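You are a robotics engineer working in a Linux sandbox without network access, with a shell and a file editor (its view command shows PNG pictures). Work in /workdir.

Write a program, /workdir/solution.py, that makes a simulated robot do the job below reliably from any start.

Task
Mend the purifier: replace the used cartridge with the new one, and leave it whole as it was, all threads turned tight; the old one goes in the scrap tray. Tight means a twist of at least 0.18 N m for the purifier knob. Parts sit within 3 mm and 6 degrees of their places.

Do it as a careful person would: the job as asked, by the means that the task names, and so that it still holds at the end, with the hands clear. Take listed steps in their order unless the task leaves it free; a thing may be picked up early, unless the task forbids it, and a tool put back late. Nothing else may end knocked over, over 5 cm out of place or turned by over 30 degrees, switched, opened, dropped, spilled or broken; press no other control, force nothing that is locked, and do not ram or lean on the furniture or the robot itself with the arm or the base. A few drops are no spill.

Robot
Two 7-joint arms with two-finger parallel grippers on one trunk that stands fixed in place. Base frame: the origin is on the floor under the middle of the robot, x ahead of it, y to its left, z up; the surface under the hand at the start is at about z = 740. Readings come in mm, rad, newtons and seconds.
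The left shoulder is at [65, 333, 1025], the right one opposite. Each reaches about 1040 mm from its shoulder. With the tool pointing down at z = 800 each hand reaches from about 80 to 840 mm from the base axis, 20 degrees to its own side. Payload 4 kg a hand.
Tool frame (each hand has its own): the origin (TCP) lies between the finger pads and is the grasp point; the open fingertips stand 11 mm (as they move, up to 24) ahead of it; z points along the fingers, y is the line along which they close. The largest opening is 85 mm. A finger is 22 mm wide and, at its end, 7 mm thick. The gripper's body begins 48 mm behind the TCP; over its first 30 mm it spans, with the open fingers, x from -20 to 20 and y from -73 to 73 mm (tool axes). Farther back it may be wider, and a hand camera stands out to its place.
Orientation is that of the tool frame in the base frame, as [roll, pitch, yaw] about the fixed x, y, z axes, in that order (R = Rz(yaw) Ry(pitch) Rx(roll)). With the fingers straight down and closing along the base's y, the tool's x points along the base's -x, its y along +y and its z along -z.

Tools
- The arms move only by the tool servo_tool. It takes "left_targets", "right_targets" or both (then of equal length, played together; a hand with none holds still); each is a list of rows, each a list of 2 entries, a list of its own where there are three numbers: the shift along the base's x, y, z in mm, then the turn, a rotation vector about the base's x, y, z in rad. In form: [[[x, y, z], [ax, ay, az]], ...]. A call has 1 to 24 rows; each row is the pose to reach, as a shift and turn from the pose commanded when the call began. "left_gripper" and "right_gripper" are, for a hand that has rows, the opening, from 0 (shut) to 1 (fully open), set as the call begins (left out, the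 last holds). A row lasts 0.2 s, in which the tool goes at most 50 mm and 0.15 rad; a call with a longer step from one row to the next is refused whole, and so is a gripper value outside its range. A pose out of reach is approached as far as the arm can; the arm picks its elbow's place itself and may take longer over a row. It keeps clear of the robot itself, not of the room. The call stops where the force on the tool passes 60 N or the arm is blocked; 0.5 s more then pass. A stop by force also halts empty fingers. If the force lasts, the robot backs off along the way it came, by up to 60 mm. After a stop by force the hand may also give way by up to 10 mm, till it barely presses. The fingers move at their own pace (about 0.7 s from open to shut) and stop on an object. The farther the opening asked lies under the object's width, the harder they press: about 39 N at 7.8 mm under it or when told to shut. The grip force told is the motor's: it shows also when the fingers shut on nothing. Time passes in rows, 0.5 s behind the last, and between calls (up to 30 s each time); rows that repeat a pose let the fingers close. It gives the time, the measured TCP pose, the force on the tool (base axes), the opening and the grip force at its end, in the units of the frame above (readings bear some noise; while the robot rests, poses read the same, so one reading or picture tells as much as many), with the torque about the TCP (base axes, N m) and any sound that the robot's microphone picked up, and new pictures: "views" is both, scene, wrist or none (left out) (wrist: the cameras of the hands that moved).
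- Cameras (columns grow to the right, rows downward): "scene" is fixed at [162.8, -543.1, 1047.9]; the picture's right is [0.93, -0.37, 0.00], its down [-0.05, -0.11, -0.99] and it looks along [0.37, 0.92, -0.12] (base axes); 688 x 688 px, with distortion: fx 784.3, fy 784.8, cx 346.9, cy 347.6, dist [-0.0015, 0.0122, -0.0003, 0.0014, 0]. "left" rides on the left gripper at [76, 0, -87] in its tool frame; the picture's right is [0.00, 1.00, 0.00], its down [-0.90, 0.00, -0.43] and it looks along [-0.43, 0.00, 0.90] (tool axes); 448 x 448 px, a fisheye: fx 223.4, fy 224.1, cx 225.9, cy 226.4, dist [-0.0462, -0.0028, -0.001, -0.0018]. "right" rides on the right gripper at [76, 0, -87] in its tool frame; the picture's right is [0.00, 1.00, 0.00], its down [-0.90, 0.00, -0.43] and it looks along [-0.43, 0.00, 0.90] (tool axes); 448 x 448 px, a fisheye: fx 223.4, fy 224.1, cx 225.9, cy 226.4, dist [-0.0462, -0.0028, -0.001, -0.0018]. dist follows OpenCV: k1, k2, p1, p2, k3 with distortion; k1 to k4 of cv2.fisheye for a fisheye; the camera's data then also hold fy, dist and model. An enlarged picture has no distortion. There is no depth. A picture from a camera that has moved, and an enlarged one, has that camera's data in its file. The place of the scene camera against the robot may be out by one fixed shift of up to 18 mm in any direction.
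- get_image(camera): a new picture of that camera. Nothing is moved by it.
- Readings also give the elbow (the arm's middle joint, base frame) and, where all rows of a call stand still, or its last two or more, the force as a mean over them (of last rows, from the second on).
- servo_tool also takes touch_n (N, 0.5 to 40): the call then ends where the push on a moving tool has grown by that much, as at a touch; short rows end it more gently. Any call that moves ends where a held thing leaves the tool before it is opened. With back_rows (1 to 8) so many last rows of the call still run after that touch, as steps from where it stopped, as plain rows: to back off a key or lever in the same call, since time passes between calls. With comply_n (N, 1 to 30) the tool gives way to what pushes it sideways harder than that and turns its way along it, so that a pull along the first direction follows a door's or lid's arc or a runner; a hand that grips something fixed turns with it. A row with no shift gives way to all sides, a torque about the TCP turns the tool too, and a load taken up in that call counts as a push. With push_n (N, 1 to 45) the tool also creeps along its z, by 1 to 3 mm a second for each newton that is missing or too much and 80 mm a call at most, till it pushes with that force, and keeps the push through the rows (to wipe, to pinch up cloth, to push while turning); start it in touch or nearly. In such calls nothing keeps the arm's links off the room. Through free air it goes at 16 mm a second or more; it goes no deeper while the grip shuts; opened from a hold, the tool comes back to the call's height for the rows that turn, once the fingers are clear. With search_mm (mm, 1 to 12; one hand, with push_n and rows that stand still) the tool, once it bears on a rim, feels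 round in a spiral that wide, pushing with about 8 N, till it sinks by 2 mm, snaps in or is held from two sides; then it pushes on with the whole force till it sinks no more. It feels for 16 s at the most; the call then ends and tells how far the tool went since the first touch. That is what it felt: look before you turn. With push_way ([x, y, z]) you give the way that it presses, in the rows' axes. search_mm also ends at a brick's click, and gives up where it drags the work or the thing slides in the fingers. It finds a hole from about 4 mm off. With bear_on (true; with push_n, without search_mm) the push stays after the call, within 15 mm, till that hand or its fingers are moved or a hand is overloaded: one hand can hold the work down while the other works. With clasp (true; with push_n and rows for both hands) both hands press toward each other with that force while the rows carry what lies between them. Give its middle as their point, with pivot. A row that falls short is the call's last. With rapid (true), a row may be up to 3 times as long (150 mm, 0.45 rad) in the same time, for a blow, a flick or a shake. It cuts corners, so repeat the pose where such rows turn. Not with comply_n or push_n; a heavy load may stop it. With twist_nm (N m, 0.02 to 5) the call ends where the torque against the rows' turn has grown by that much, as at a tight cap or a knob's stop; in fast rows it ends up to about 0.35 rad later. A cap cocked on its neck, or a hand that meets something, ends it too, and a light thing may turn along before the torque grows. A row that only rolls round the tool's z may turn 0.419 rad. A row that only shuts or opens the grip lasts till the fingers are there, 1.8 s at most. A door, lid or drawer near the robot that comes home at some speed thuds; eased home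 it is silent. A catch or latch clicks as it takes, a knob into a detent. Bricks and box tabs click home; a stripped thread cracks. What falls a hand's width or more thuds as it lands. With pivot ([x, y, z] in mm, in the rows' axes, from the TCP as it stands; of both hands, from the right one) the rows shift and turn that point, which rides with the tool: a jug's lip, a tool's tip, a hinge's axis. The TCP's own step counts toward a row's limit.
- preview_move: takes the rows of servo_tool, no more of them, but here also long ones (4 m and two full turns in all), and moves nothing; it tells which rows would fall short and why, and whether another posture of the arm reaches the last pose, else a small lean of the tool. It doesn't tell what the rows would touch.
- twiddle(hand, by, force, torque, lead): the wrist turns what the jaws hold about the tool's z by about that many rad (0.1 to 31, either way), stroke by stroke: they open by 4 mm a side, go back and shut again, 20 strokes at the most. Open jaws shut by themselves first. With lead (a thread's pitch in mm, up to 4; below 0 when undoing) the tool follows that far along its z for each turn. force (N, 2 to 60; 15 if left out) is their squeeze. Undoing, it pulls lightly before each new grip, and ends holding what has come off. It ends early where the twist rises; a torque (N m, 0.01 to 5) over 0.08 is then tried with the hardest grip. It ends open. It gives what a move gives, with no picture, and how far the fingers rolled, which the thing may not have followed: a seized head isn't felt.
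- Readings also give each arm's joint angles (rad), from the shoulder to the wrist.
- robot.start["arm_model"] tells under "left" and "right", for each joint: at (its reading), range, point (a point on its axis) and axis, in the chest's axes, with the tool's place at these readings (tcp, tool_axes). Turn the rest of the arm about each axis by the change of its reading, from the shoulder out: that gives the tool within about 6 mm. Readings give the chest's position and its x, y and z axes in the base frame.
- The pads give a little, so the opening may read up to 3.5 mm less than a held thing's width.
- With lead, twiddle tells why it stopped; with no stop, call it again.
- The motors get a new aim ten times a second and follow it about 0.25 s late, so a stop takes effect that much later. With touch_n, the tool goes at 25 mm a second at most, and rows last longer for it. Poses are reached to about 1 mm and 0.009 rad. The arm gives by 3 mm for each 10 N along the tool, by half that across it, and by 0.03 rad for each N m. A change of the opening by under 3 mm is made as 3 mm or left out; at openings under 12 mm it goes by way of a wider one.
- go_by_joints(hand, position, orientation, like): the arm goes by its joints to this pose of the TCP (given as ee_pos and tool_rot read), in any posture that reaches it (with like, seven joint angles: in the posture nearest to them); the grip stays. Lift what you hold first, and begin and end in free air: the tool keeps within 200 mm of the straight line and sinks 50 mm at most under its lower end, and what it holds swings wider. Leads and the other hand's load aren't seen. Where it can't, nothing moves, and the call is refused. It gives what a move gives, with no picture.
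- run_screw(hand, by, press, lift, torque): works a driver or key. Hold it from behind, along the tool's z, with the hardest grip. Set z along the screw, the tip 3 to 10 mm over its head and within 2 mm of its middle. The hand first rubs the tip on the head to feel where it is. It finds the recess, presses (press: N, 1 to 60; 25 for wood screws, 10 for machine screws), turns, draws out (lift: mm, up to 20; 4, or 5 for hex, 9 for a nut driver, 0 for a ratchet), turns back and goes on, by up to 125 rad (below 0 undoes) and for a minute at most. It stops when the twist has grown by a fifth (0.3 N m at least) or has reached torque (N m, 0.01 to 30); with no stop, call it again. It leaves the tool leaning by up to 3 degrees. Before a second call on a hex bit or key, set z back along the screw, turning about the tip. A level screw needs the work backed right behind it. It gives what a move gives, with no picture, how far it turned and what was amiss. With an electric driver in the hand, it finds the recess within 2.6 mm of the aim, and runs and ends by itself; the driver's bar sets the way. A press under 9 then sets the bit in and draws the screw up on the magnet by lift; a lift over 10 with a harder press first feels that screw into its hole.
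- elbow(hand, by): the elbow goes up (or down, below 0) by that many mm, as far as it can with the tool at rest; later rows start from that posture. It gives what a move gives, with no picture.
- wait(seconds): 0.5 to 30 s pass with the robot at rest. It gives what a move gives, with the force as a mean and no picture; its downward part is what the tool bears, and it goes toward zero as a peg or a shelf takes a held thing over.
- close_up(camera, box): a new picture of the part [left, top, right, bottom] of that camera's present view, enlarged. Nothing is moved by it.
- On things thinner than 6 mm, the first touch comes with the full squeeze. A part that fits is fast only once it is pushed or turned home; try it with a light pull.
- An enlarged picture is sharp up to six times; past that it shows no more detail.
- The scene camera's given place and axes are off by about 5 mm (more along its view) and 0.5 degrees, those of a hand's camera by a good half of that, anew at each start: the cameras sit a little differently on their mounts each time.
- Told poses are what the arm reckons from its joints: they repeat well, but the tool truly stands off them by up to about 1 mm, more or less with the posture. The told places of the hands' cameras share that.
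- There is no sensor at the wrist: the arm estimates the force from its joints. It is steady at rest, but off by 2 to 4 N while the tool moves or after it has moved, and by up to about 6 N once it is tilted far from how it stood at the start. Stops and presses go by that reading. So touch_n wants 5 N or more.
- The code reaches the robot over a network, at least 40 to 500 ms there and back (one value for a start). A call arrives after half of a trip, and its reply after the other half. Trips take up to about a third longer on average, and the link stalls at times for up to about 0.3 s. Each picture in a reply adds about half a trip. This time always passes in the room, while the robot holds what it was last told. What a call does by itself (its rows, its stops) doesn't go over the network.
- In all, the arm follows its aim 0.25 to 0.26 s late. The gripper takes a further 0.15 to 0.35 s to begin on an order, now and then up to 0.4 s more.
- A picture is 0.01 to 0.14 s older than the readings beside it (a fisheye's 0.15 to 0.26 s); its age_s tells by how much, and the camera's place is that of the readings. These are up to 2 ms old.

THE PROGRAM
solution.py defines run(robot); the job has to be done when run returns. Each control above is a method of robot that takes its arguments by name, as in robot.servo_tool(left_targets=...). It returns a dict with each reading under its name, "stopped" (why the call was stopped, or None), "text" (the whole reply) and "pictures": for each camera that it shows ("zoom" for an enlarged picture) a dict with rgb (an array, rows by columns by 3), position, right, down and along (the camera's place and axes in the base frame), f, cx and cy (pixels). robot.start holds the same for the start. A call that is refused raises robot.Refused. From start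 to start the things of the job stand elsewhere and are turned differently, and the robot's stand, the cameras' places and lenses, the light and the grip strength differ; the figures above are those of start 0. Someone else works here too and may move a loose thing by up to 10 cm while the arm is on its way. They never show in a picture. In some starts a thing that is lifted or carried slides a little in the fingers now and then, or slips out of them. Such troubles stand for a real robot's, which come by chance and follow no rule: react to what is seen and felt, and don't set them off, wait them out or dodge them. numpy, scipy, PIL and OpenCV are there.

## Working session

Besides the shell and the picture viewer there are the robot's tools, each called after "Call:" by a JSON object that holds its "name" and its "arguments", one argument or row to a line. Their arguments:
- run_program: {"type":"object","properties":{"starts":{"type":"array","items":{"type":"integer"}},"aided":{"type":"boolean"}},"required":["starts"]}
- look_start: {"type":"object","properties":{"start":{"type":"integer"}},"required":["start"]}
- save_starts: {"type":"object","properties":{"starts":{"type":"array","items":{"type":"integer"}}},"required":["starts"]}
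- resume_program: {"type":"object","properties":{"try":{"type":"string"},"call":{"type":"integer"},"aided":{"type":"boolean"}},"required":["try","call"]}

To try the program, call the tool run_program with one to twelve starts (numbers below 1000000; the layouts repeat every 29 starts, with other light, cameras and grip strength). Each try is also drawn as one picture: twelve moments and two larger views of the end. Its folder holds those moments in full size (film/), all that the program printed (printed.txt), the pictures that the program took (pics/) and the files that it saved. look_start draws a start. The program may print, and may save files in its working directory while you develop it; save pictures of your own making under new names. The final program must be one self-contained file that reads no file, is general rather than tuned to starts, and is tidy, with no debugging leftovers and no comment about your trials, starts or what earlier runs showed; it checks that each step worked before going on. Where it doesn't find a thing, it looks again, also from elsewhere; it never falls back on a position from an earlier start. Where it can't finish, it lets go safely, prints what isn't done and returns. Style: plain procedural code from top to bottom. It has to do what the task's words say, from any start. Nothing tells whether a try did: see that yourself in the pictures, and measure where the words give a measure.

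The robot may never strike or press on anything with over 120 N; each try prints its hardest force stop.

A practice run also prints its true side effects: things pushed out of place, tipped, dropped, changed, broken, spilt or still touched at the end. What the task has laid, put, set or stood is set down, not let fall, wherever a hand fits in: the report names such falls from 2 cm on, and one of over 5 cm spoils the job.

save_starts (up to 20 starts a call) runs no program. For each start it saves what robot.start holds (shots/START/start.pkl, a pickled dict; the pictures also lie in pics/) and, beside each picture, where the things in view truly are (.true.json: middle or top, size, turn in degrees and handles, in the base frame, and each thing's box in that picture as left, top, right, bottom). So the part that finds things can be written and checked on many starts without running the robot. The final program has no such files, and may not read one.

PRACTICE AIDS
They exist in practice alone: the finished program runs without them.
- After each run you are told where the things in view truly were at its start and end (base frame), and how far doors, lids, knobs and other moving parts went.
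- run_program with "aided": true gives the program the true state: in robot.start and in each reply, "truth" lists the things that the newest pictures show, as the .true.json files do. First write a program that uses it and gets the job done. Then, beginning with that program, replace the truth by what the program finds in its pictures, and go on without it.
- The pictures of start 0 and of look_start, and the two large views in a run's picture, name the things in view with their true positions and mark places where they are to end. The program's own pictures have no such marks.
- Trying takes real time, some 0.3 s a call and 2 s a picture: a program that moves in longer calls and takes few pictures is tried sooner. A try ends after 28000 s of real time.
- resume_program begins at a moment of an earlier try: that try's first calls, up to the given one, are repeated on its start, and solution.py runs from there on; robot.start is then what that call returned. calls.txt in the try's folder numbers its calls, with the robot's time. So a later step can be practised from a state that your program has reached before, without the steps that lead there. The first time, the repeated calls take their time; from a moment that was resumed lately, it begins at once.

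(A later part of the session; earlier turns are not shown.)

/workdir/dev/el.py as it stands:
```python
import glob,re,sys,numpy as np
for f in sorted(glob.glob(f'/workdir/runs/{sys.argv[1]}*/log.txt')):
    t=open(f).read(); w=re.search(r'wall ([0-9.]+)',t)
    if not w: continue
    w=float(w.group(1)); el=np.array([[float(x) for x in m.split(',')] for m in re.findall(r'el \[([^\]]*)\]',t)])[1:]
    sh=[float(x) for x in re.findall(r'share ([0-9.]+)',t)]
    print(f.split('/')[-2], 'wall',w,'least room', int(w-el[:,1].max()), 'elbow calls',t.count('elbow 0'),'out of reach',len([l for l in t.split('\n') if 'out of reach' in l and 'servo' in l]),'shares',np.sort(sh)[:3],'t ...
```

```bash
cd /workdir; sed -n 1,430p dev/p2.py
```

```text
# ---------------------------------------------------------------- moving the hand

def tool_frame(job):
    """The TCP's position and the tool's axes, as last read."""
    axes = Rotation.from_euler("xyz", job.reading["left_tool_rot"]).as_matrix()
    return np.array(job.reading["left_ee_pos"], float), axes


def bearing(point):
    """The way from the shoulder to the point: at this heading the wrist has room to both sides."""
    return np.arctan2(point[1] - SHOULDER[1], point[0] - SHOULDER[0])


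def nearest_turn(angle, near):
    """The angle, give or take whole turns, that lies nearest to near."""
    return near + (angle - near + np.pi) % (2 * np.pi) - np.pi


def hand_pose(job):
    """The hand's pose as last read; the wrist's roll tells which way round its heading is wound."""
    position, axes = tool_frame(job)
    heading = nearest_turn(np.arctan2(axes[0, 1], -axes[1, 1]), bearing(position) - job.reading["left_joint angles"][6])
    return np.append(position, [heading, np.arcsin(axes[2, 0])])


def with_height(pose, z):
    return np.concatenate([pose[:2], [z], pose[3:]])


def mind_elbow(job, change):
    """The share of a change of pose for which the elbow has room.

    The elbow drifts toward the wall as the hand moves; where room is short, it is first swung back up.
    """
    (position, axes), elbow = tool_frame(job), job.reading["left_elbow"]
    drift = (1 + np.maximum(change[:3] * [-1, 1, 1], 0) @ [0.5, 0.8, 0.4 + abs(axes[2, 0])]
             + np.abs(change[3:]) @ [35, 300])
    swung_out = bearing(elbow) > bearing(position - HAND_LENGTH * axes[:, 2]) + 0.1
    if swung_out and elbow[1] + max(drift, ELBOW_ROOM) > job.wall - ELBOW_ROOM:
        job.reading = job.robot.elbow(hand="left", by=80)
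    return (job.wall - ELBOW_ROOM - job.reading["left_elbow"][1]) / drift


def move(job, pose, step=40.0, **options):
    """Go straight toward the pose, by step mm a row. Returns why the hand stopped, or None."""
    for _ in range(10):
        share = mind_elbow(job, pose - hand_pose(job))
        start, (position, axes) = hand_pose(job), tool_frame(job)
        change = pose - start
        count = int(max(np.linalg.norm(change[:3]) / step, np.linalg.norm(change[3:]) / 0.11)) + 1
        most = int(np.clip(share * count, 2, 23))
        path = start + np.outer(np.arange(1, count + 1)[:most] / count, change)
        rows = [[(p[:3] - position).tolist(), Rotation.from_matrix(tool_axes(*p[3:]) @ axes.T).as_rotvec().tolist()]
                for p in path]
        job.reading = job.robot.servo_tool(left_targets=rows + rows[-1:], **options)
        if job.reading["stopped"] or count <= most:
            break
    if job.held and not holds(job, job.held):
        raise Setback(f"the {job.held} slipped out of the fingers")
    return job.reading["stopped"]


def go(job, pose, **options):
    """Go to the pose through free air."""
    for _ in range(2):
        stopped = move(job, pose, **options)
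        miss = hand_pose(job) - pose
        if stopped or abs(job.reading["left_force"][2]) > 15:
            raise Setback(f"the hand met something on its way ({stopped})")
        if np.linalg.norm(miss[:3]) < 3 and np.linalg.norm(miss[3:]) < 0.04:
            return
    raise Setback("the hand didn't reach its pose")


def feel_down(job, pose, step=5.0, force=7.0):
    """Go toward the pose till the hand meets something. Returns the height that is left."""
    for _ in range(4):
        before = hand_pose(job)[2]
        stopped = move(job, pose, step, touch_n=force)
        if not stopped or "blocked" in stopped or before - hand_pose(job)[2] < 1.0:
            break
    return hand_pose(job)[2] - pose[2]


def set_fingers(job, width):
    job.reading = job.robot.servo_tool(left_targets=[[[0, 0, 0], [0, 0, 0]]], left_gripper=min(width / 85, 1.0))


def holds(job, name):
    return (abs(job.reading["left_gripper_width"] - 2 * PARTS[name].radius + 1) < 3.5
            and job.reading["left_gripper_force"] > 10)


def travel_height(name):
    """The TCP's height on the way, with that part in the hand or with none."""
    return TRAVEL + max(28.0, PARTS[name].height + PARTS[name].grip if name else 0.0)


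def rise(job):
    pose = hand_pose(job)
    if pose[2] < travel_height(job.held) - 3:
        go(job, with_height(pose, travel_height(job.held)), step=20.0)


# ---------------------------------------------------------------- choosing poses and spots

def place_of(job, name):
    return at_height(job.places[FOOT], TABLE + PARTS[name].seat) if name in job.built else job.places[name]


def cells_of_things(job, margin, but=None):
    return np.any([cells_near([place], PARTS[name].radius + margin)
                   for name, place in job.places.items() if name != but], 0)


def reliefs(job, spared=()):
    """How high things may stand within each of the MARGINS, but for those at the spared places.

    What is neither bare table nor a known thing is taken to be a low box or, where it is wide, a steep slope.
    """
    unknown = ~job.free & ~cells_of_things(job, 15)
    heights = np.where(unknown, np.maximum(45, 25 + 1.4 * CELL * ndimage.distance_transform_edt(unknown)), 0.0)
    heights[GRID[..., 0] < job.front] = 0.0
    heights[GRID[..., 1] > job.wall] = 500.0
    things = [(spout_line(job.places[FOOT], job.spout), 8.0, TABLE + SPOUT[:, 2].max() + 4),
              ([job.places[FOOT]], PARTS[HOUSING].radius, ROD_TOP)]
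    things += [([place], PARTS[name].radius, place[2]) for name, place in job.places.items()]
    for points, radius, top in things:
        cells = cells_near(points, radius)
        heights[cells] = np.maximum(heights[cells], top - TABLE)
    for place in spared:
        heights[cells_near([place], PARTS[HOUSING].radius + 4)] = 0.0
    return np.stack([(ndimage.maximum_filter if margin > 0 else ndimage.minimum_filter)
                     (heights, 2 * int(abs(margin) / CELL) + 1) for margin in MARGINS])


def hand_outline(name):
    """Points all through the hand that is open round the part, or else shut; the fingers' ends first."""
    inner = PARTS[name].radius + 10 if name else 0.0
    boxes = [[(-11, 11), (inner, inner + 12), (-10, 21)]] + [[(-16, 16), (inner, inner + 28), (-45, -12)]] + HAND
    halves = [lattice(*(np.linspace(low, high, int((high - low) / 15) + 2) for low, high in box)) for box in boxes]
    points = [np.concatenate([half, half * [1, -1, 1]]) for half in halves]
    return points[0], np.concatenate(points[1:])


def view_pose(job, point, heading, lean):
    """The pose that puts the camera straight over the point; upright with a load, which would hide it."""
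    stance = [heading, 0.0 if job.held else lean]
    return np.append(at_height(point - tool_axes(*stance) @ CAMERA, travel_height(job.held)), stance)


def within_reach(job, pose):
    """Whether the arm can bend so as to bring the hand into the pose, with its elbow off the wall."""
    along = tool_axes(*pose[3:])[:, 2]
    wrist = pose[:3] - HAND_LENGTH * along - SHOULDER
    span = np.linalg.norm(wrist)
    if not ARM_SPAN[0] < span < ARM_SPAN[1] or np.linalg.norm((SHOULDER + wrist)[:2]) < TRUNK_ROOM:
        return False
    out = (span ** 2 + UPPER_ARM ** 2 - FOREARM ** 2) / (2 * span)     # the elbow, along and off that line
    off = np.sqrt(UPPER_ARM ** 2 - out ** 2)
    swing = 0.15 + 0.2 * (bearing(pose) - pose[3]) + max(-along[1], 0)     # it follows the hand's roll and lean
    return (SHOULDER[1] + wrist[1] * out / span + off * np.sin(swing) < job.wall - ELBOW_ROOM
            and np.arcsin(wrist[2] / span) + np.arctan2(off, out) < ELBOW_RISE
            and np.arccos(wrist @ along / span) - np.arctan2(off, span - out) < WRIST_BEND)


def straightened(job, pose):
    """The pose at the height of travel, off the wall and the shoulder, and as upright as the arm's reach allows."""
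    over = with_height(pose, travel_height(job.held))
    over[:2] = max(over[0], NEAREST), min(over[1], job.wall - WALL_ROOM)
    return next((other for other in (over * [1, 1, 1, 1, share] for share in (0, 0.4, 0.7))
                 if within_reach(job, other)), over)


def cell_index(points):
    cells = ((points[:, :2] - GRID[0, 0]) / CELL).round().astype(int)
    return tuple(np.clip(cells, 0, np.array(GRID.shape[:2]) - 1).T)


def clearance(heights, outline, pose):
    """The gap between the hand and the nearest thing; below 0 where they would meet."""
    tips, body = (pose[:3] + points @ tool_axes(*pose[3:]).T for points in outline)
    tips[:, 2] = np.maximum(tips[:, 2], TABLE + 20)      # they may come near the bare table
    points = np.concatenate([tips, body])
    rows, columns = cell_index(points)
    return np.maximum(points[:, 2] - TABLE - heights[:, rows, columns], MARGINS[:, None] - 4).min()


def awkwardness(job, heights, outline, pose):
    """What speaks against coming down into the pose: near things, a turned wrist, a setback there.

    It is infinite if the arm doesn't reach, or if there is no room even at the height of travel.
    """
    turn, over = abs(pose[3] - bearing(pose)), with_height(pose, travel_height(job.held))
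    poses = [pose, over, straightened(job, pose)]
    if abs(pose[4]) < 0.5:
        poses.append(view_pose(job, pose[:3], *pose[3:]))
    highest = with_height(pose, travel_height(HOUSING if pose[2] > TABLE + 60 else KNOB))
    if turn > 2.5 or not all(within_reach(job, other) for other in poses + [highest]):
        return np.inf
    gaps = [clearance(heights, outline, other) for other in poses]
    if min(gaps[1:]) < 0:
        return np.inf
    setbacks = sum(np.linalg.norm((pose - other) * [1, 1, 0, 100, 100]) < 60 for other in job.setbacks)
    return CRAMPED * np.exp(-min(gaps) / 7) + turn + 5 * setbacks


def cheapest(options, complaint):
    """The rest of the option (cost, ...) that costs least."""
    best = min(options, key=lambda option: option[0], default=[np.inf])
    if np.isinf(best[0]):
        raise Setback(complaint)
    return best[1:]


def choose_stance(job, top, name, leans=(0.0, 0.15, 0.3, 0.45)):
    """Heading and lean for handling the part with its top there."""
    heights, outline, point = reliefs(job, [top]), hand_outline(name), top + PARTS[name].grip * UP
    options = [(awkwardness(job, heights, outline, np.append(point, [heading, lean])) + 20 * abs(lean), heading, lean)
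               for heading, lean in lattice(bearing(top) + np.arange(-1.6, 1.9, 0.1), leans)]
    return cheapest(options, f"the {name} is out of reach")


def parking_pose(job, name, grips, half_length=0.0):
    """A pose for setting the part on a free spot, with the first of the grips; all of them have room there.

    A grip is (how far the TCP is ahead of the part's middle, its height, the lean). A part that is
    to lie reaches half_length both ways along the heading.
    """
    taken = cells_near(spout_line(job.places[FOOT], job.spout), 25.0) | cells_of_things(job, 5)
    room = CELL * ndimage.distance_transform_edt(job.free & ~taken)
    from_shoulder = np.linalg.norm(GRID - SHOULDER[:2], axis=-1)
    usable = (room > PARTS[name].radius + 12) & (from_shoulder < 650)
    # A good spot is clear of things, the shoulder, the wall and the edge, over which a part that slips could roll.
    shortfalls = [75 - room, 320 - from_shoulder, GRID[..., 1] - job.wall + WALL_ROOM, job.front + 170 - GRID[..., 0]]
    drawback = (np.maximum(np.dstack(shortfalls), 0) @ [0.3, 0.3, 0.2, 0.08]
                + 0.012 * np.linalg.norm(GRID - job.places[FOOT][:2], axis=-1)
                + 8 * sum(cells_near([pose], 50) for pose in job.setbacks))
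    heights, outline, options = reliefs(job), hand_outline(name), [(np.inf, None)]
    while usable.any() and drawback[usable].min() + 2 < min(cost for cost, _ in options):
        best = np.argmin(drawback[usable])
        spot = at_height(GRID[usable][best], 0)
        for heading in bearing(spot) + np.arange(-2.4, 2.5, 0.2):
            if room[cell_index(spot + np.outer([-half_length, half_length], way(heading)))].min() > PARTS[name].radius:
                poses = [np.append(spot + ahead * way(heading) + z * UP, [heading, lean]) for ahead, z, lean in grips]
                cost = drawback[usable][best] + sum(awkwardness(job, heights, outline, pose) for pose in poses)
                options.append((cost, poses[0]))
        usable &= ~cells_near([spot], 15)
    return cheapest(options, f"the table has no free spot for the {name}")[0]


# ---------------------------------------------------------------- finding things

def take_picture(job):
    """A picture from the hand, and the outlines of the hand and its load in it."""
    picture = remounted(job.robot.get_image(camera="left")["pictures"]["left"], job.mount)
    outlines = [lattice([-20, 14], np.linspace(-75, 75, 7), [-80, -30, 24])]
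    if job.held:
        part = PARTS[job.held]
        outlines.append(np.concatenate([(part.radius + 4) * circle(12) + (part.grip + depth) * UP
                                        for depth in (0, part.height + 4)]))
    position, axes = tool_frame(job)
    return picture, [position + outline @ axes.T for outline in outlines]


def enlarge(job, point, radius):
    """An enlarged picture of what lies within the radius of the point."""
    position, axes = tool_frame(job)
    local = (point - position) @ axes
    half = np.clip(job.lens["f"] * radius / np.linalg.norm(local - CAMERA), 38, 150)
    middle = np.clip(project(job.lens, local), half, len(job.lens["rgb"]) - half)
    box = [int(value) for value in np.append(middle - half, middle + half)]
    return remounted(job.robot.close_up(camera="left", box=box)["pictures"]["zoom"], job.mount)


def looks_of(job, name, from_near):
    """The colours by which a thing is known where it now stands."""
    z = job.places[name][2]
    looks = on_circles(LOOKS[name], z)
    if name not in (FOOT, TRAY):
        looks += on_circles([("ground", PARTS[name].radius + gap, 0.6) for gap in (7, 16)], z)
    if name == FOOT and job.built:
        looks += on_circles(LOOKS[job.built[-1]], TABLE + PARTS[job.built[-1]].seat)
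    elif name == FOOT and not from_near:    # the dark middles of foot and housing tell them from glare
        looks += on_circles([("dark", 6, 0.4)], z)
    elif name == HOUSING and from_near:
        looks += on_circles([("not white", 2.5, 0.4)], z)
    return looks


def look_down(job, point, stance):
    """A picture from straight over the point. Shade and sheen vary, so the nearest table sets its colours."""
    go(job, view_pose(job, point, *stance))
    picture, hidden = take_picture(job)
    bare = job.free & ~cells_of_things(job, 10)
    distance = np.linalg.norm(GRID - point[:2], axis=-1)
    near = bare & (distance <= np.sort(distance[bare])[:2000].max())
    return [with_masks(picture, hidden, table_tone([picture], near))]


def survey(job, sought, near=130.0):
    """Look over the table from several places, others each time: map it and note where the things stand.

    Things are looked for at their last places, then that near to them, the sought ones then everywhere.
    """
    rise(job)
    go(job, with_height(straightened(job, hand_pose(job)), hand_pose(job)[2]))
    shots = []
    back, aside, heading = [(0, 0, 0.0), (45, -50, 0.0), (45, 45, 0.4)][job.surveys % 3]
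    job.surveys += 1
    for x, y in ((NEAREST, 300), (460, 300), (620, 300), (620, 130), (460, 130), (NEAREST, 130)):
        if x > job.front + 55:
            go(job, np.array([max(x - back, NEAREST), y + aside, 1060.0, heading, -0.2 * (x == NEAREST)]))
            shots.append(take_picture(job))
    tone = table_tone([picture for picture, _ in shots], WORK_AREA)
    pictures = [with_masks(*shot, tone) for shot in shots]
    if np.isinf(job.wall):
        job.front, job.wall = table_edges(pictures)
    table = (GRID[..., 0] >= job.front) & (GRID[..., 1] <= job.wall)
    job.free = map_of(pictures, "table") & table
    job.ground = (job.ground | job.free) & table
    job.lost = []
    for name, place in job.places.items():
        looks = looks_of(job, name, from_near=False)
        if name not in sought and match(pictures, looks, place[None]) > FAIR_MATCH:
            continue
        for reach in (near, np.inf) if name in sought else (near,):
            cells = job.ground & cells_near([place], reach) & (GRID[..., 0] > job.front + 0.8 * PARTS[name].radius)
            xy, score = best_match(pictures, looks, cells)
            if score > (FAIR_MATCH if name == FOOT else GOOD_MATCH):    # the foot's sheen takes on the table's colour
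                job.places[name] = at_height(xy, place[2])
                break
        else:
            job.lost.append(name)
    job.spout = spout_angle(pictures, job.places[FOOT])
    return pictures


def locate(job, name, stance):
    """Measure where a thing stands, with the camera straight over it."""
    base = FOOT if name in job.built else name
    looks = looks_of(job, base, from_near=True)
    for _ in range(3):
        expected = job.places[base]
        pictures = look_down(job, expected, stance)
        xy, score = best_match(pictures, looks, cells_near([expected], 40))
        if score < FAIR_MATCH:
            break
        job.places[base] = at_height(xy, expected[2])
        if np.linalg.norm(xy - expected[:2]) > 15:
            continue
        if name == TRAY:
            return job.places[TRAY]
        guess = place_of(job, name)
        picture = enlarge(job, guess, PARTS[name].radius + 18)
        top, share = fit_standing(picture, name, guess)
        if share > 0.55 and abs(top[2] - guess[2]) < 15 and match(pictures, looks, top[None]) > FAIR_MATCH:
            top = on_level(picture, top, guess[2])
            job.places[base] = at_height(top, expected[2])
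            return top
    raise Setback(f"the {name} doesn't show where it was")


def calibrate(job):
    """Find how the camera truly sits on the hand, from views of the knob from several sides."""
    ahead = bearing(job.places[FOOT])
    knob = locate(job, KNOB, [ahead, 0.0])
    views, low = [], travel_height(None)
    for turn, back, z in ((0.0, 1, low), (0.0, 1, low + 60), (-1.3, 0, low), (0.0, 0, low),
                          (0.9, 0, low), (1.8, 0, low), (1.8, 0, low + 60)):
        offset = back * tool_axes(ahead + turn, 0.0) @ CAMERA
        go(job, np.append(at_height(knob - offset, z), [ahead + turn, 0.0]))
        picture = enlarge(job, knob - 12 * UP, 42.0)
        top, share = fit_standing(picture, KNOB, knob)
        if share > 0.6:
            views.append((picture, top - 10 * UP))
    if len(views) < 6:
        raise Setback("the knob doesn't show clearly")
    mount, _, miss = solve_mount(views, knob[2] - 10)
    if miss > 1.0:
        raise Setback("the views of the knob don't agree")
    job.mount = job.mount + mount


def see_between_fingers(job, name, lean):
    """Where the part's top is in the tool frame, and the lean at which the part stands upright."""
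    position, axes = tool_frame(job)
    expected = tool_axes(0, lean).T @ (-PARTS[name].grip * UP)
    top = position + axes @ expected
    picture = enlarge(job, top + axes[:, 2] * 8, PARTS[name].radius + 20)
    shifts = 0.8 * lattice(range(-10, 11), range(-5, 6), range(-15, 16, 2))
    found, share = fit_rims(picture, name, top, axes, shifts, lean + 0.05 * np.arange(-2, 3), held=True)
    if share < 0.45:
        raise Setback(f"the {name} doesn't show between the fingers")
    return expected + found[:3], found[3]


# ---------------------------------------------------------------- the steps

def reach_round(job, name, stance):
    """Bring the open fingers down on both sides of the part."""
    part = PARTS[name]
    pose = np.append(locate(job, name, stance) + part.grip * UP, stance)
    go(job, with_height(pose, travel_height(None)), left_gripper=min((2 * part.radius + 22) / 85, 1.0))
    if feel_down(job, pose) > 3:
        raise Setback(f"the fingers met something over the {name}")
    job.hold, job.lean = see_between_fingers(job, name, stance[1])
    offset = tool_axes(*stance) @ job.hold + part.grip * UP
    if np.linalg.norm(offset[:2]) > 4 or abs(offset[2]) > 14:
        raise Setback(f"the {name} isn't in the middle of the fingers")
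    return pose


def note_held(job, name):
    job.held = name
    if name in job.built:
        job.built.remove(name)
    else:
        del job.places[name]


def pick_up(job, name):
    reach_round(job, name, choose_stance(job, place_of(job, name), name))
    set_fingers(job, 0.0)
    if not holds(job, name):
        raise Setback(f"the fingers didn't shut on the {name}")
    note_held(job, name)
    rise(job)
```

```bash
cd /workdir; sed -n 431,840p dev/p2.py
```

```text
def unscrew_knob(job):
    """Turn the knob off its thread and lift it."""
    pose = reach_round(job, KNOB, [bearing(job.places[FOOT]) - 1.2, 0.0])
    for turns in range(2, 14, 2):
        job.reading = job.robot.twiddle(hand="left", by=-4 * np.pi, force=20, lead=-PITCH)
        if holds(job, KNOB):
            note_held(job, KNOB)
            return rise(job)
        if job.reading["stopped"]:
            break
        go(job, np.append(pose[:3] + min(turns * PITCH, THREAD) * UP, [hand_pose(job)[3], 0.0]))
    raise Setback("the knob didn't come off")


def seat_for(job, name, goal):
    """Where the held part's top is to end, looked at afresh, and the heading to bring it there."""
    part = PARTS[name]
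    if goal is not None:
        top = at_height(job.places[goal], TABLE + (part.seat if goal == FOOT else part.height + TRAY_FLOOR))
        stance = choose_stance(job, top, name, [job.lean])
        return at_height(locate(job, goal, stance), top[2]), stance[0]
    pose = parking_pose(job, name, [(0.0, TABLE + part.height + part.grip, job.lean)])
    bare = on_circles([("table", radius, 0.9) for radius in np.arange(5, part.radius + 12, 8)], TABLE)
    if match(look_down(job, pose[:3], pose[3:]), bare, pose[None]) < 0.9:
        job.setbacks.append(pose)
        raise Setback(f"the spot for the {name} doesn't look free")
    return at_height(pose, TABLE + part.height), pose[3]


def put_down(job, name, goal):
    """Lower the held part onto the rod (goal FOOT), into the tray or (goal None) onto the table."""
    part = PARTS[name]
    top, heading = seat_for(job, name, goal)
    on_thread = name == KNOB and goal == FOOT
    if on_thread:
        top = top + THREAD * UP

    def pose_at(z):
        return np.append(at_height(top, z) - tool_axes(heading, job.lean) @ job.hold, [heading, job.lean])

    go(job, with_height(pose_at(top[2]), travel_height(name)))
    job.hold, job.lean = see_between_fingers(job, name, job.lean)
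    go(job, with_height(pose_at(top[2]), travel_height(name)))
    if goal == FOOT:
        for _ in range(2):
            go(job, pose_at(ROD_TOP + 6 + part.height), step=10.0)
    if feel_down(job, pose_at(top[2] + 4)) > 3 and goal == FOOT:
        job.reading = job.robot.servo_tool(left_targets=[[[0, 0, 0], [0, 0, 0]]] * 3, push_n=8, search_mm=4,
                                           push_way=[0, 0, -1])
        top = at_height(tool_frame(job)[0] + tool_frame(job)[1] @ job.hold, top[2])
        feel_down(job, pose_at(top[2] + 4))
    miss = feel_down(job, pose_at(top[2] - 9), step=1.5) - 9
    if not -8 < miss < (3 if goal == FOOT else 7):
        raise Setback(f"the {name} didn't come to rest where it should ({miss:.0f} mm off)")
    job.held = None
    job.done.add((name, goal))
    if goal == FOOT:
        job.built.append(name)
    else:
        job.places[name] = top
    if not on_thread:
        set_fingers(job, 2 * part.radius + 20)
        rise(job)


def run_knob_down(job):
    """Turn the knob down its thread till it meets the housing."""
    if not holds(job, KNOB) or abs(job.lean) > 0.04:
        set_fingers(job, 60.0)
        rise(job)
        reach_round(job, KNOB, [bearing(job.places[FOOT]), 0.0])
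    seat = place_of(job, KNOB) + PARTS[KNOB].grip * UP
    for turns in range(2, 10, 2):
        job.reading = job.robot.twiddle(hand="left", by=4 * np.pi, force=20, torque=0.08, lead=PITCH)
        if job.reading["stopped"]:
            break
        go(job, np.append(seat + max(THREAD - turns * PITCH, 0) * UP, [hand_pose(job)[3], 0.0]))
    go(job, np.append(seat, [bearing(seat) + 0.4, 0.0]), left_gripper=60 / 85)
    if see_between_fingers(job, KNOB, 0.0)[0][2] < PARTS[KNOB].grip - THREAD / 2:
        job.done.remove((KNOB, FOOT))
        raise Setback("the knob stopped short of its seat")


def turn_a_little(job, **options):
    """Turn the hand clockwise by a small step. Returns the twist that it then feels."""
    rows = [[[0, 0, 0], [0, 0, -0.017 * i]] for i in (1, 2, 3)]
    job.reading = job.robot.servo_tool(left_targets=rows, **options)
    return job.reading["left_torque"][2]


def tighten_knob(job):
    """Turn the knob on by small steps till its twist is well over tight.

    The hand bears on it meanwhile, or the foot would spin on the table. The twist is felt only
    roughly, so means are compared with those of the same steps with open fingers.
    """
    idle, twists = np.mean([turn_a_little(job) for _ in range(6)]), []
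    set_fingers(job, 0.0)
    if not holds(job, KNOB):
        raise Setback("the fingers didn't shut on the knob")
    push = 0.33 * job.reading["left_gripper_force"]
    while len(twists) < 18 and (len(twists) < 9 or np.mean(twists[-4:]) < 2 * TIGHT):
        twists.append(turn_a_little(job, push_n=push) - idle)
    set_fingers(job, 60.0)
    rise(job)
    if np.mean(twists[-4:]) < TIGHT:
        raise Setback("the knob doesn't feel tight")


def look_at(job, name):
    return locate(job, name, choose_stance(job, place_of(job, name), name))


def in_tray(job, point):
    return np.linalg.norm((point - locate(job, TRAY, hand_pose(job)[3:]))[:2]) < IN_TRAY


def bring(job, name, goal):
    """Take the part to its goal, unless it was put there already, and see that it stands there."""
    if goal == TRAY and job.fell_in_tray:
        return
    if (name, goal) not in job.done:
        if name == KNOB and name in job.built:
            unscrew_knob(job)
        elif job.held != name:
            pick_up(job, name)
        put_down(job, name, goal)
    if (name, goal) == (KNOB, FOOT):
        run_knob_down(job)
        tighten_knob(job)
    top = look_at(job, name)
    if goal == TRAY and not in_tray(job, top):
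        job.done.remove((name, goal))
        raise Setback(f"the {name} isn't in the {TRAY}")


def get_ready(job):
    """Move the right hand aside and bring the left one over the table."""
    aside = np.array([380.0, -300.0, 1120.0])
    shift = aside - job.reading["right_ee_pos"]
    count = int(np.linalg.norm(shift) / 40) + 1
    job.reading = job.robot.servo_tool(right_targets=[[(shift * (i + 1) / count).tolist(), [0, 0, 0]]
                                                      for i in range(count)])
    if np.linalg.norm(aside - job.reading["right_ee_pos"]) > 30:
        raise Stuck("the right hand doesn't get out of the way")
    job.reading = job.robot.go_by_joints(hand="left", position=[460, 280, 1080], orientation=[np.pi, 0, 0],
                                         like=[0.15, 0.2, 0.0, 1.5, 0.0, 1.45, 0.15])


def find_things(job):
    """Search the table for the purifier, the new cartridge and the tray."""
    job.places = {name: BEFORE_ARM + PARTS[name].height * UP for name in (FOOT, NEW, TRAY)}
    job.untouched = survey(job, job.places, near=350.0)
    if job.lost:
        raise Setback(f"the {job.lost[0]} doesn't show")
    calibrate(job)
    job.ground = job.free | cells_of_things(job, 15)


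# ---------------------------------------------------------------- when a step goes wrong

def release(job):
    """Lower what the hand holds till it bears on something, open the fingers and take them clear."""
    name = job.held
    if name and holds(job, name):
        feel_down(job, with_height(hand_pose(job), TABLE + 18), step=3.0)
    job.held = None
    set_fingers(job, 2 * PARTS[name].radius + 20 if name else 85.0)
    rise(job)


def stands(job, name, on_rod):
    """Whether the part stands upright on the rod, or else on the table where it was last seen."""
    if on_rod and name not in job.built:
        job.built.append(name)
    try:
        look_at(job, name)
    except Setback:
        if on_rod:
            job.built.remove(name)
            job.done.discard((name, FOOT))
        return False
    if on_rod:
        job.places.pop(name, None)
    return True


def look_near(job, name, point):
    """A picture from over the point or, if the arm doesn't get there, from a little aside; else None."""
    leans = [-0.25 if point[0] < NEAREST else 0.0]
    for spot in point + np.outer([0.0, 0.2, 0.4, 0.6], BEFORE_ARM - point):
        with suppress(Setback):
            return look_down(job, spot, choose_stance(job, at_height(spot, ROD_TOP), name, leans))


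def see_lying(job, name, pictures):
    """The middle of a part that lies on its side, and the way in which its top points."""
    part = PARTS[name]
    cells = ndimage.binary_erosion(job.ground, iterations=2) & ~cells_of_things(job, 0.6 * part.radius, but=TRAY)
    untried = cells.copy()
    for reach, least in ((100, 0.8), (250, 0.5), (250, 0.5), (np.inf, 0.5), (np.inf, 0.5)):
        guess, _, score = find_lying(pictures, name, untried & cells_near([job.fell_from], reach), job.untouched)
        if score < least:
            continue
        untried &= ~cells_near([guess], 30)
        job.free |= job.ground & cells_near([guess], part.height / 2 + part.radius)
        closer = look_near(job, name, guess)
        if closer:
            middle, angle, score = find_lying(closer, name, cells_near([guess], 30))
            if score > 0.65 and cells[cell_index(middle[None])]:
                break
    else:
        raise Setback(f"the {name} doesn't show anywhere within reach")
    ends = np.array([angle, angle + np.pi])
    if name in (HOUSING, KNOB):
        return middle, top_end(enlarge(job, middle, part.height / 2 + 24), name, middle, ends)
    return middle, ends[np.argmax([(middle - job.fell_from) @ way(end) for end in ends])]


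def swing_to(job, pose):
    """Go over the pose at the height of travel, with the hand upright on the way."""
    for waypoint in (straightened(job, hand_pose(job)), straightened(job, pose), pose):
        go(job, with_height(waypoint, travel_height(job.held)))


def shift_part(job, name, start, end, side):
    """Take the part with the hand in the pose start and set it down with the hand in the pose end.

    side: 1 if the part's top, when it lies, points along the hand's heading, else -1.
    """
    set_fingers(job, 2 * PARTS[name].radius + 18)
    swing_to(job, start)
    if feel_down(job, start) > 4:
        raise Setback(f"the fingers met something over the {name}")
    set_fingers(job, 0.0)
    if not holds(job, name):
        raise Setback(f"the fingers didn't shut on the {name}")
    job.held = name
    for pose in (end, start):
        try:
            rise(job)
            swing_to(job, pose)
            break
        except Setback:
            job.setbacks.append(pose)
    pose = hand_pose(job)
    job.fell_from = pose[:3] - 80 * side * way(pose[3])
    job.places[name] = at_height(pose, TABLE + PARTS[name].height)
    release(job)


def roll_aside(job, name, middle, angle):
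    """Roll a lying part toward more room and easier reach, under the tips of the shut fingers."""
    room = np.minimum(CELL * ndimage.distance_transform_edt(job.free & ~cells_of_things(job, 0)), 30)

    def appeal(side):
        path = middle + np.outer([35, 50, 65], way(side))
        return room[cell_index(path)].mean() - 0.1 * np.linalg.norm(path[1] - BEFORE_ARM)

    toward = max(angle + np.pi * np.array([-0.5, 0.5]), key=appeal)
    heights, outline, options = reliefs(job), hand_outline(None), []
    leans = [0.0, -0.3, 0.3, -0.55, 0.55, -0.85, 0.85]
    for turn, lean, behind in lattice(np.arange(8) * np.pi / 4, leans, [0.6, 0.25]):
        heading = nearest_turn(toward + turn, bearing(middle))
        lowest_edge = tool_axes(heading, lean) @ [-11 * np.sign(lean), 0, 23]
        point = middle + PARTS[name].radius * (0.5 * UP - behind * way(toward))
        pose = np.append(point - lowest_edge, [heading, lean])
        options.append((awkwardness(job, heights, outline, pose) + 20 * abs(lean) - 50 * behind, pose))
    pose, = cheapest(options, f"the {name} lies out of reach")
    set_fingers(job, 0.0)
    swing_to(job, pose)
    feel_down(job, with_height(pose, pose[2] + 20))
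    feel_down(job, pose, step=1.5, force=5.0)
    move(job, hand_pose(job) + np.append(40 * way(toward), [0, 0]), step=4.0)
    rise(job)


def tip_over(job, name, middle, angle, haste):
    """Stand up a part that lies with its top toward the angle; lay one on its head (angle None) on its side.

    The hand takes it leaning one way and sets it down leaning the other. Where it has too little
    room for that (haste: how little will do), the part is only moved to a better place.
    """
    part = PARTS[name]
    if angle is None:       # low, high: the TCP over the table, before and after; ahead: its offset from the middle
        angles, low, high, ahead, tip = np.arange(0, 6.2, 0.3), part.height + 3, part.radius + 8, 8.0, 0.9 * TIP
    else:
        angles, low, high = [angle], part.radius + 8, max(part.height - 15, 26.0)
        ahead, tip = max(part.height / 2 - 15, 6.0), part.tip * TIP
    plain = lattice(np.linspace(-0.7, 0.7, 5) * (part.height / 2 - 5), [0.0, -0.25, 0.25, -0.5, 0.5])
    heights, outline, options = reliefs(job), hand_outline(name), []
    for toward, side in lattice(angles, [1, -1]):
        leans = tip[::int(side)]
        heading = nearest_turn(toward + (side < 0) * np.pi, bearing(middle))
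        for shift, lean in [(ahead, leans[0]), *plain]:
            pose = np.append(at_height(middle + shift * way(toward), TABLE + low), [heading, lean])
            cost = awkwardness(job, heights, outline, pose)
            if cost < 2 * CRAMPED:
                cost = 2 * cost - haste if lean == leans[0] else cost + 5 * abs(lean) + 0.02 * abs(shift)
                options.append((cost, pose, shift, side, leans))
    if angle is not None and not options:
        return roll_aside(job, name, middle, angle)
    start, shift, side, leans = cheapest(options, f"the {name} lies out of reach")
    if start[4] == leans[0]:
        end = parking_pose(job, name, [(0.0, TABLE + high, leans[1])])
    else:
        grips = [(side * shift, TABLE + low, start[4]), (side * ahead, TABLE + low, leans[0])]
        end = parking_pose(job, name, grips, part.height / 2)
    shift_part(job, name, start, end, side)


def recover(job, name):
    """Get the hand clear, look over the table again, and see that the part is held or stands upright."""
    if job.held and not holds(job, job.held):
        job.fell_from = tool_frame(job)[0]
        job.held = None
    if not job.held:
        set_fingers(job, 85.0)
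    for haste in (15, 30, 45, 60, 75):
        if not job.held and name not in job.built:
            job.places.setdefault(name, at_height(job.fell_from, TABLE + PARTS[name].height))
        pictures = survey(job, [name])
        if job.held:
            return
        if name in job.places and name not in job.lost and stands(job, name, False):
            middle, angle = job.places[name], None
            if name != KNOB or not shows_hole(enlarge(job, middle, 30), middle):
                return
            job.free |= job.ground & cells_near([job.places.pop(name)], 35)
        else:
            job.places.pop(name, None)
            if stands(job, name, True):
                return
            middle, angle = see_lying(job, name, pictures)
            if name == USED and in_tray(job, middle):
                job.fell_in_tray = True
                return
        tip_over(job, name, middle, angle, haste)
    raise Setback(f"the {name} won't stand up")


def persist(job, step, *arguments):
    """Do the step; after a setback, recover the part that it handles and try it again."""
    for attempt in range(8):
        try:
            if attempt and arguments:
                recover(job, arguments[0])
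            return step(job, *arguments)
        except (Setback, job.robot.Refused) as setback:
            reason = str(setback)
            job.setbacks.append(hand_pose(job))
            print("Setback:", reason)
    raise Stuck(reason)


def let_go(job):
    """Stand what the hand holds on the table, or else on what lies under it, and take the hand clear."""
    with suppress(Setback, Stuck, job.robot.Refused):
        if job.held:
            rise(job)
            put_down(job, job.held, None)
    with suppress(Setback, job.robot.Refused):
        release(job)


# ---------------------------------------------------------------- the job

def new_job(robot):
    """What the program knows: at first only how the purifier is built and the hand's camera."""
    job = SimpleNamespace(
        robot=robot, reading=robot.start,
        lens=None, mount=np.zeros(6),               # the camera in the tool frame, and the error of its place
        surveys=0, untouched=[],                    # how often it has looked round, and its first pictures
        front=0.0, wall=np.inf,
        free=None, ground=True,                     # the map's cells that are bare table, and those that ever were
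        places={}, lost=[], spout=0.0,              # what stands on the table, and what the last survey missed
        built=[USED, RING, HOUSING, KNOB],          # the parts on the rod, from the foot up
        held=None, hold=None, lean=0.0,             # the part in the hand, and how it sits there
        done=set(), setbacks=[], fell_from=np.zeros(3), fell_in_tray=False)
    position, axes = tool_frame(job)
    lens = robot.start["pictures"]["left"]
    job.lens = dict(lens, position=(lens["position"] - position) @ axes,
                    **{axis: lens[axis] @ axes for axis in ("right", "down", "along")})
    return job


def run(robot):
    job = new_job(robot)
    steps = [(KNOB, None), (HOUSING, None), (RING, None), (USED, TRAY),
             (NEW, FOOT), (RING, FOOT), (HOUSING, FOOT), (KNOB, FOOT), (USED, TRAY)]
    try:
        persist(job, get_ready)
        persist(job, find_things)
        while steps:
            persist(job, bring, *steps[0])
            steps.pop(0)
        print("Done: the new cartridge is in, the knob is tight and the used cartridge is in the tray.")
    except Stuck as reason:
        let_go(job)
        left = dict.fromkeys(f"{name} to the {goal or 'table'}" for name, goal in steps)
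        print(f"Stopped, as {reason}. Not done:", ", ".join(left))
```

```bash
cd /workdir; grep -v '^ *[0-9]* *[0-9.]*     ' runs/066_start230/log.txt | cut -c1-200 | head -70; python3 dev/el.py 066
```

```text
 15   22.1   match 6 not table not dark 25898 -> [636.42 196.57] 0.68
 15   22.1   match 6 dark ground 28628 -> [798.82 348.76] 1.04
 15   22.1   match 6 red not red 24743 -> [682.87 407.48] 1.05
 15   22.1 SURVEY {'foot': array([636.42, 196.57, 762.  ]), 'new cartridge': array([798.82, 348.76, 820.  ]), 'scrap tray': array([682.87, 407.48, 770.  ])} front 399.0 wall 604.0 spout 332 true {'foo
 17   25.5   match 1 not table not dark 561 -> [639.95 200.56] 1.03
 18   25.5   fit knob  [ 0.24 -0.52  4.49  0.  ] share 1.00 at [640.2  201.08 883.51] err (array([-3.8 ,  0.08, -4.49]), 0)
 18   25.5 LOCATE knob [640.08 200.94 888.  ] true (array([644., 201., 888.]), 0, -124.0)
 20   26.9   fit knob  [ 0.14 -0.35  4.65  0.  ] share 1.00 at [640.22 201.28 883.35] err (array([-3.78,  0.28, -4.65]), 0)
 22   28.2   fit knob  [ 0.31 -0.02  3.76  0.  ] share 1.00 at [640.38 200.96 884.24] err (array([-3.62, -0.04, -3.76]), 0)
 24   31.6   fit knob  [ 3.55 -2.67  4.6   0.  ] share 1.00 at [643.63 203.6  883.4 ] err (array([-0.37,  2.6 , -4.6 ]), 0)
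 26   35.0   fit knob  [ 0.4  -0.38  4.64  0.  ] share 1.00 at [640.48 201.32 883.36] err (array([-3.52,  0.32, -4.64]), 0)
 28   37.8   fit knob  [0.88 2.3  4.27 0.  ] share 1.00 at [640.95 198.63 883.73] err (array([-3.05, -2.37, -4.27]), 0)
 30   40.6   fit knob  [3.5  3.39 4.49 0.  ] share 1.00 at [643.58 197.54 883.51] err (array([-0.42, -3.46, -4.49]), 0)
 32   42.0   fit knob  [3.35 3.6  4.67 0.  ] share 0.99 at [643.43 197.33 883.33] err (array([-0.57, -3.67, -4.67]), 0)
 32   42.0 MOUNT [ 0.24 -1.24 -5.92] [-2.13 -0.95 -3.02] [643.56 200.47 878.  ] miss 0.16
 35   49.5   match 1 not table not dark 553 -> [644.05 199.83] 1.03
 36   49.5   fit knob  [-0.38 -0.35 -0.4   0.  ] share 1.00 at [643.67 200.18 888.4 ] err (array([-0.33, -0.82,  0.4 ]), 0)
 36   49.5 LOCATE knob [643.68 200.19 888.  ] true (array([644., 201., 888.]), 0, -124.0)
 39   53.7   fit knob held [-0.59 -0.02 -0.62 -0.  ] share 0.91 at [643.43 200.78 889.32] err (array([-0.57, -0.22,  1.32]), 0)
 39   53.7 HOLD knob [-0.59 -0.02  0.88] -0.001
 47  283.6 PARK knob [549.   310.   765.5   -0.05  -0.  ]
 50  290.8 bring raised Setback the spot for the knob doesn't look free
 50  290.8 bring raised Setback the spot for the knob doesn't look free
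 59  298.8 SURVEY {'foot': array([643.68, 200.19, 762.  ]), 'new cartridge': array([798.82, 348.76, 820.  ]), 'scrap tray': array([682.87, 407.48, 770.  ])} front 399.0 wall 604.0 spout 330 true {'foo
 59  298.8 PARK knob [537.   484.   765.5    0.31  -0.  ]
 62  303.2 bring raised Setback the spot for the knob doesn't look free
 62  303.2 bring raised Setback the spot for the knob doesn't look free
 68  309.2 go raised Setback the knob slipped out of the fingers
 68  309.2 survey raised Setback the knob slipped out of the fingers
 78  319.6   match 4 dark ground 5906 -> [538.02 366.51] 0.70
 78  319.6   match 4 dark ground 38714 -> [ 704.68 -165.14] 0.85
 78  319.6 SURVEY {'foot': array([643.68, 200.19, 762.  ]), 'new cartridge': array([798.82, 348.76, 820.  ]), 'scrap tray': array([682.87, 407.48, 770.  ]), 'knob': array([ 704.68, -165.14,  764.  ])}
 78  319.6 STANCE knob [ 704.68 -165.14  764.  ] [-0.66  0.45]
 80  323.1   match 1 dark ground 551 -> [ 666. -170.] 0.00
 80  323.1 locate raised Setback the knob doesn't show where it was
 80  323.1 STANCE knob [643.68 200.19 888.  ] [-0.23  0.  ]
 83  327.0   match 1 not table not dark 554 -> [665.87 220.11] 0.02
 83  327.0 locate raised Setback the knob doesn't show where it was
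 83  327.0 LYING knob [544.79 354.08 758.5 ] 32 0.13 {'name': 'purifier knob', 'centre': [532.0, 373.0, 752.0], 'size': [37.0, 37.0, 24.0], 'yaw': 95.0, 'tilt': 180, 'foot_top_z': [740.0, 764.0]}
 83  327.0 LYING knob [535.74 373.98 758.5 ] 37 0.64 {'name': 'purifier knob', 'centre': [532.0, 373.0, 752.0], 'size': [37.0, 37.0, 24.0], 'yaw': 95.0, 'tilt': 180, 'foot_top_z': [740.0, 764.0]}
 83  327.0 STANCE knob [535.74 373.98 875.  ] [0.09 0.  ]
 85  333.1 LYING knob [530.3  368.86 758.5 ] 73 0.75 {'name': 'purifier knob', 'centre': [532.0, 373.0, 752.0], 'size': [37.0, 37.0, 24.0], 'yaw': 95.0, 'tilt': 180, 'foot_top_z': [740.0, 764.0]}
 86  333.1 TOP toward 253
 86  333.1 PARK knob [519.   385.   766.5    0.11   0.  ]
103  375.6 SHIFTED knob [530.3  368.86 766.5    1.28   0.  ] [519.   385.   766.5    0.11   0.  ]
112  384.2   match 4 dark ground 5648 -> [524.08 382.57] 1.03
112  384.2 SURVEY {'foot': array([643.68, 200.19, 762.  ]), 'new cartridge': array([798.82, 348.76, 820.  ]), 'scrap tray': array([682.87, 407.48, 770.  ]), 'knob': array([524.08, 382.57, 764.  ])} fr
112  384.2 STANCE knob [524.08 382.57 764.  ] [0.11 0.  ]
114  387.4   match 1 dark ground 559 -> [523.76 386.26] 1.05
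115  387.4   fit knob  [-0.26  0.12 -8.33  0.  ] share 1.00 at [523.5  386.14 772.33] err (array([-0.5 ,  0.14,  8.33]), 180)
115  387.4 LOCATE knob [523.37 386.24 764.  ] true (array([524., 386., 764.]), 180, 28.0)
116  387.4 PARK knob [519.   415.   766.5    0.58   0.78]
136  437.4 SHIFTED knob [526.4  378.83 767.    -1.18  -0.63] [519.   415.   766.5    0.58   0.78]
145  447.2   match 4 dark ground 5635 -> [523.07 417.84] 0.76
145  447.2 SURVEY {'foot': array([643.68, 200.19, 762.  ]), 'new cartridge': array([798.82, 348.76, 820.  ]), 'scrap tray': array([682.87, 407.48, 770.  ]), 'knob': array([523.07, 417.84, 764.  ])} fr
145  447.2 STANCE knob [523.07 417.84 764.  ] [0.18 0.  ]
147  449.8   match 1 dark ground 561 -> [522.86 420.05] 0.80
148  449.8   fit knob  [ 4.94 -0.94 -1.02  0.  ] share 0.44 at [527.8  421.   765.02] err (array([  0.8 ,  -0.  , -13.98]), 90)
150  451.2   match 1 dark ground 556 -> [526.76 419.54] 1.04
151  451.2   fit knob  [ 0.2  -0.71  0.19  0.  ] share 0.42 at [526.96 420.25 763.81] err (array([ -0.04,  -0.75, -15.19]), 90)
153  452.7   match 1 dark ground 554 -> [524.18 419.69] 0.92
154  452.7   fit knob  [  4.39  -9.61 -12.79   0.  ] share 0.44 at [528.57 429.31 776.79] err (array([ 1.57,  8.31, -2.21]), 90)
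154  452.7 locate raised Setback the knob doesn't show where it was
154  452.7 STANCE knob [643.68 200.19 888.  ] [-0.23  0.  ]
156  455.4   match 1 not table not dark 554 -> [642.12 226.03] 0.02
156  455.4 locate raised Setback the knob doesn't show where it was
156  455.4 LYING knob [526.44 421.7  758.5 ] 33 0.86 {'name': 'purifier knob', 'centre': [527.0, 421.0, 758.0], 'size': [37.0, 37.0, 24.0], 'yaw': 123.0, 'tilt': 90, 'foot_top_z': [738.0, 779.0]}
156  455.4 STANCE knob [526.44 421.7  875.  ] [0.19 0.  ]
158  458.8 LYING knob [526.76 421.21 758.5 ] 37 1.04 {'name': 'purifier knob', 'centre': [527.0, 421.0, 758.0], 'size': [37.0, 37.0, 24.0], 'yaw': 123.0, 'tilt': 90, 'foot_top_z': [738.0, 779.0]}
159  458.8 TOP toward 37
066_start1010 wall 484.0 least room 140 elbow calls 2 out of reach 0 shares [0.61 0.67 0.69] tight ['-106.0', '-126.0']
066_start1046 wall 487.0 least room 142 elbow calls 3 out of reach 0 shares [0.2  0.71 0.71] tight ['59.0', '42.0']
066_start1048 wall 544.0 least room 203 elbow calls 2 out of reach 0 shares [0.62 0.74 0.81] tight ['74.0', '57.0']
066_start219 wall 493.0 least room 152 elbow calls 0 out of reach 0 shares [0.69 0.71 0.73] tight ['79.0', '61.0']
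066_start230 wall 604.0 least room 219 elbow calls 4 out of reach 0 shares [0.42 0.44 0.44] tight []
```

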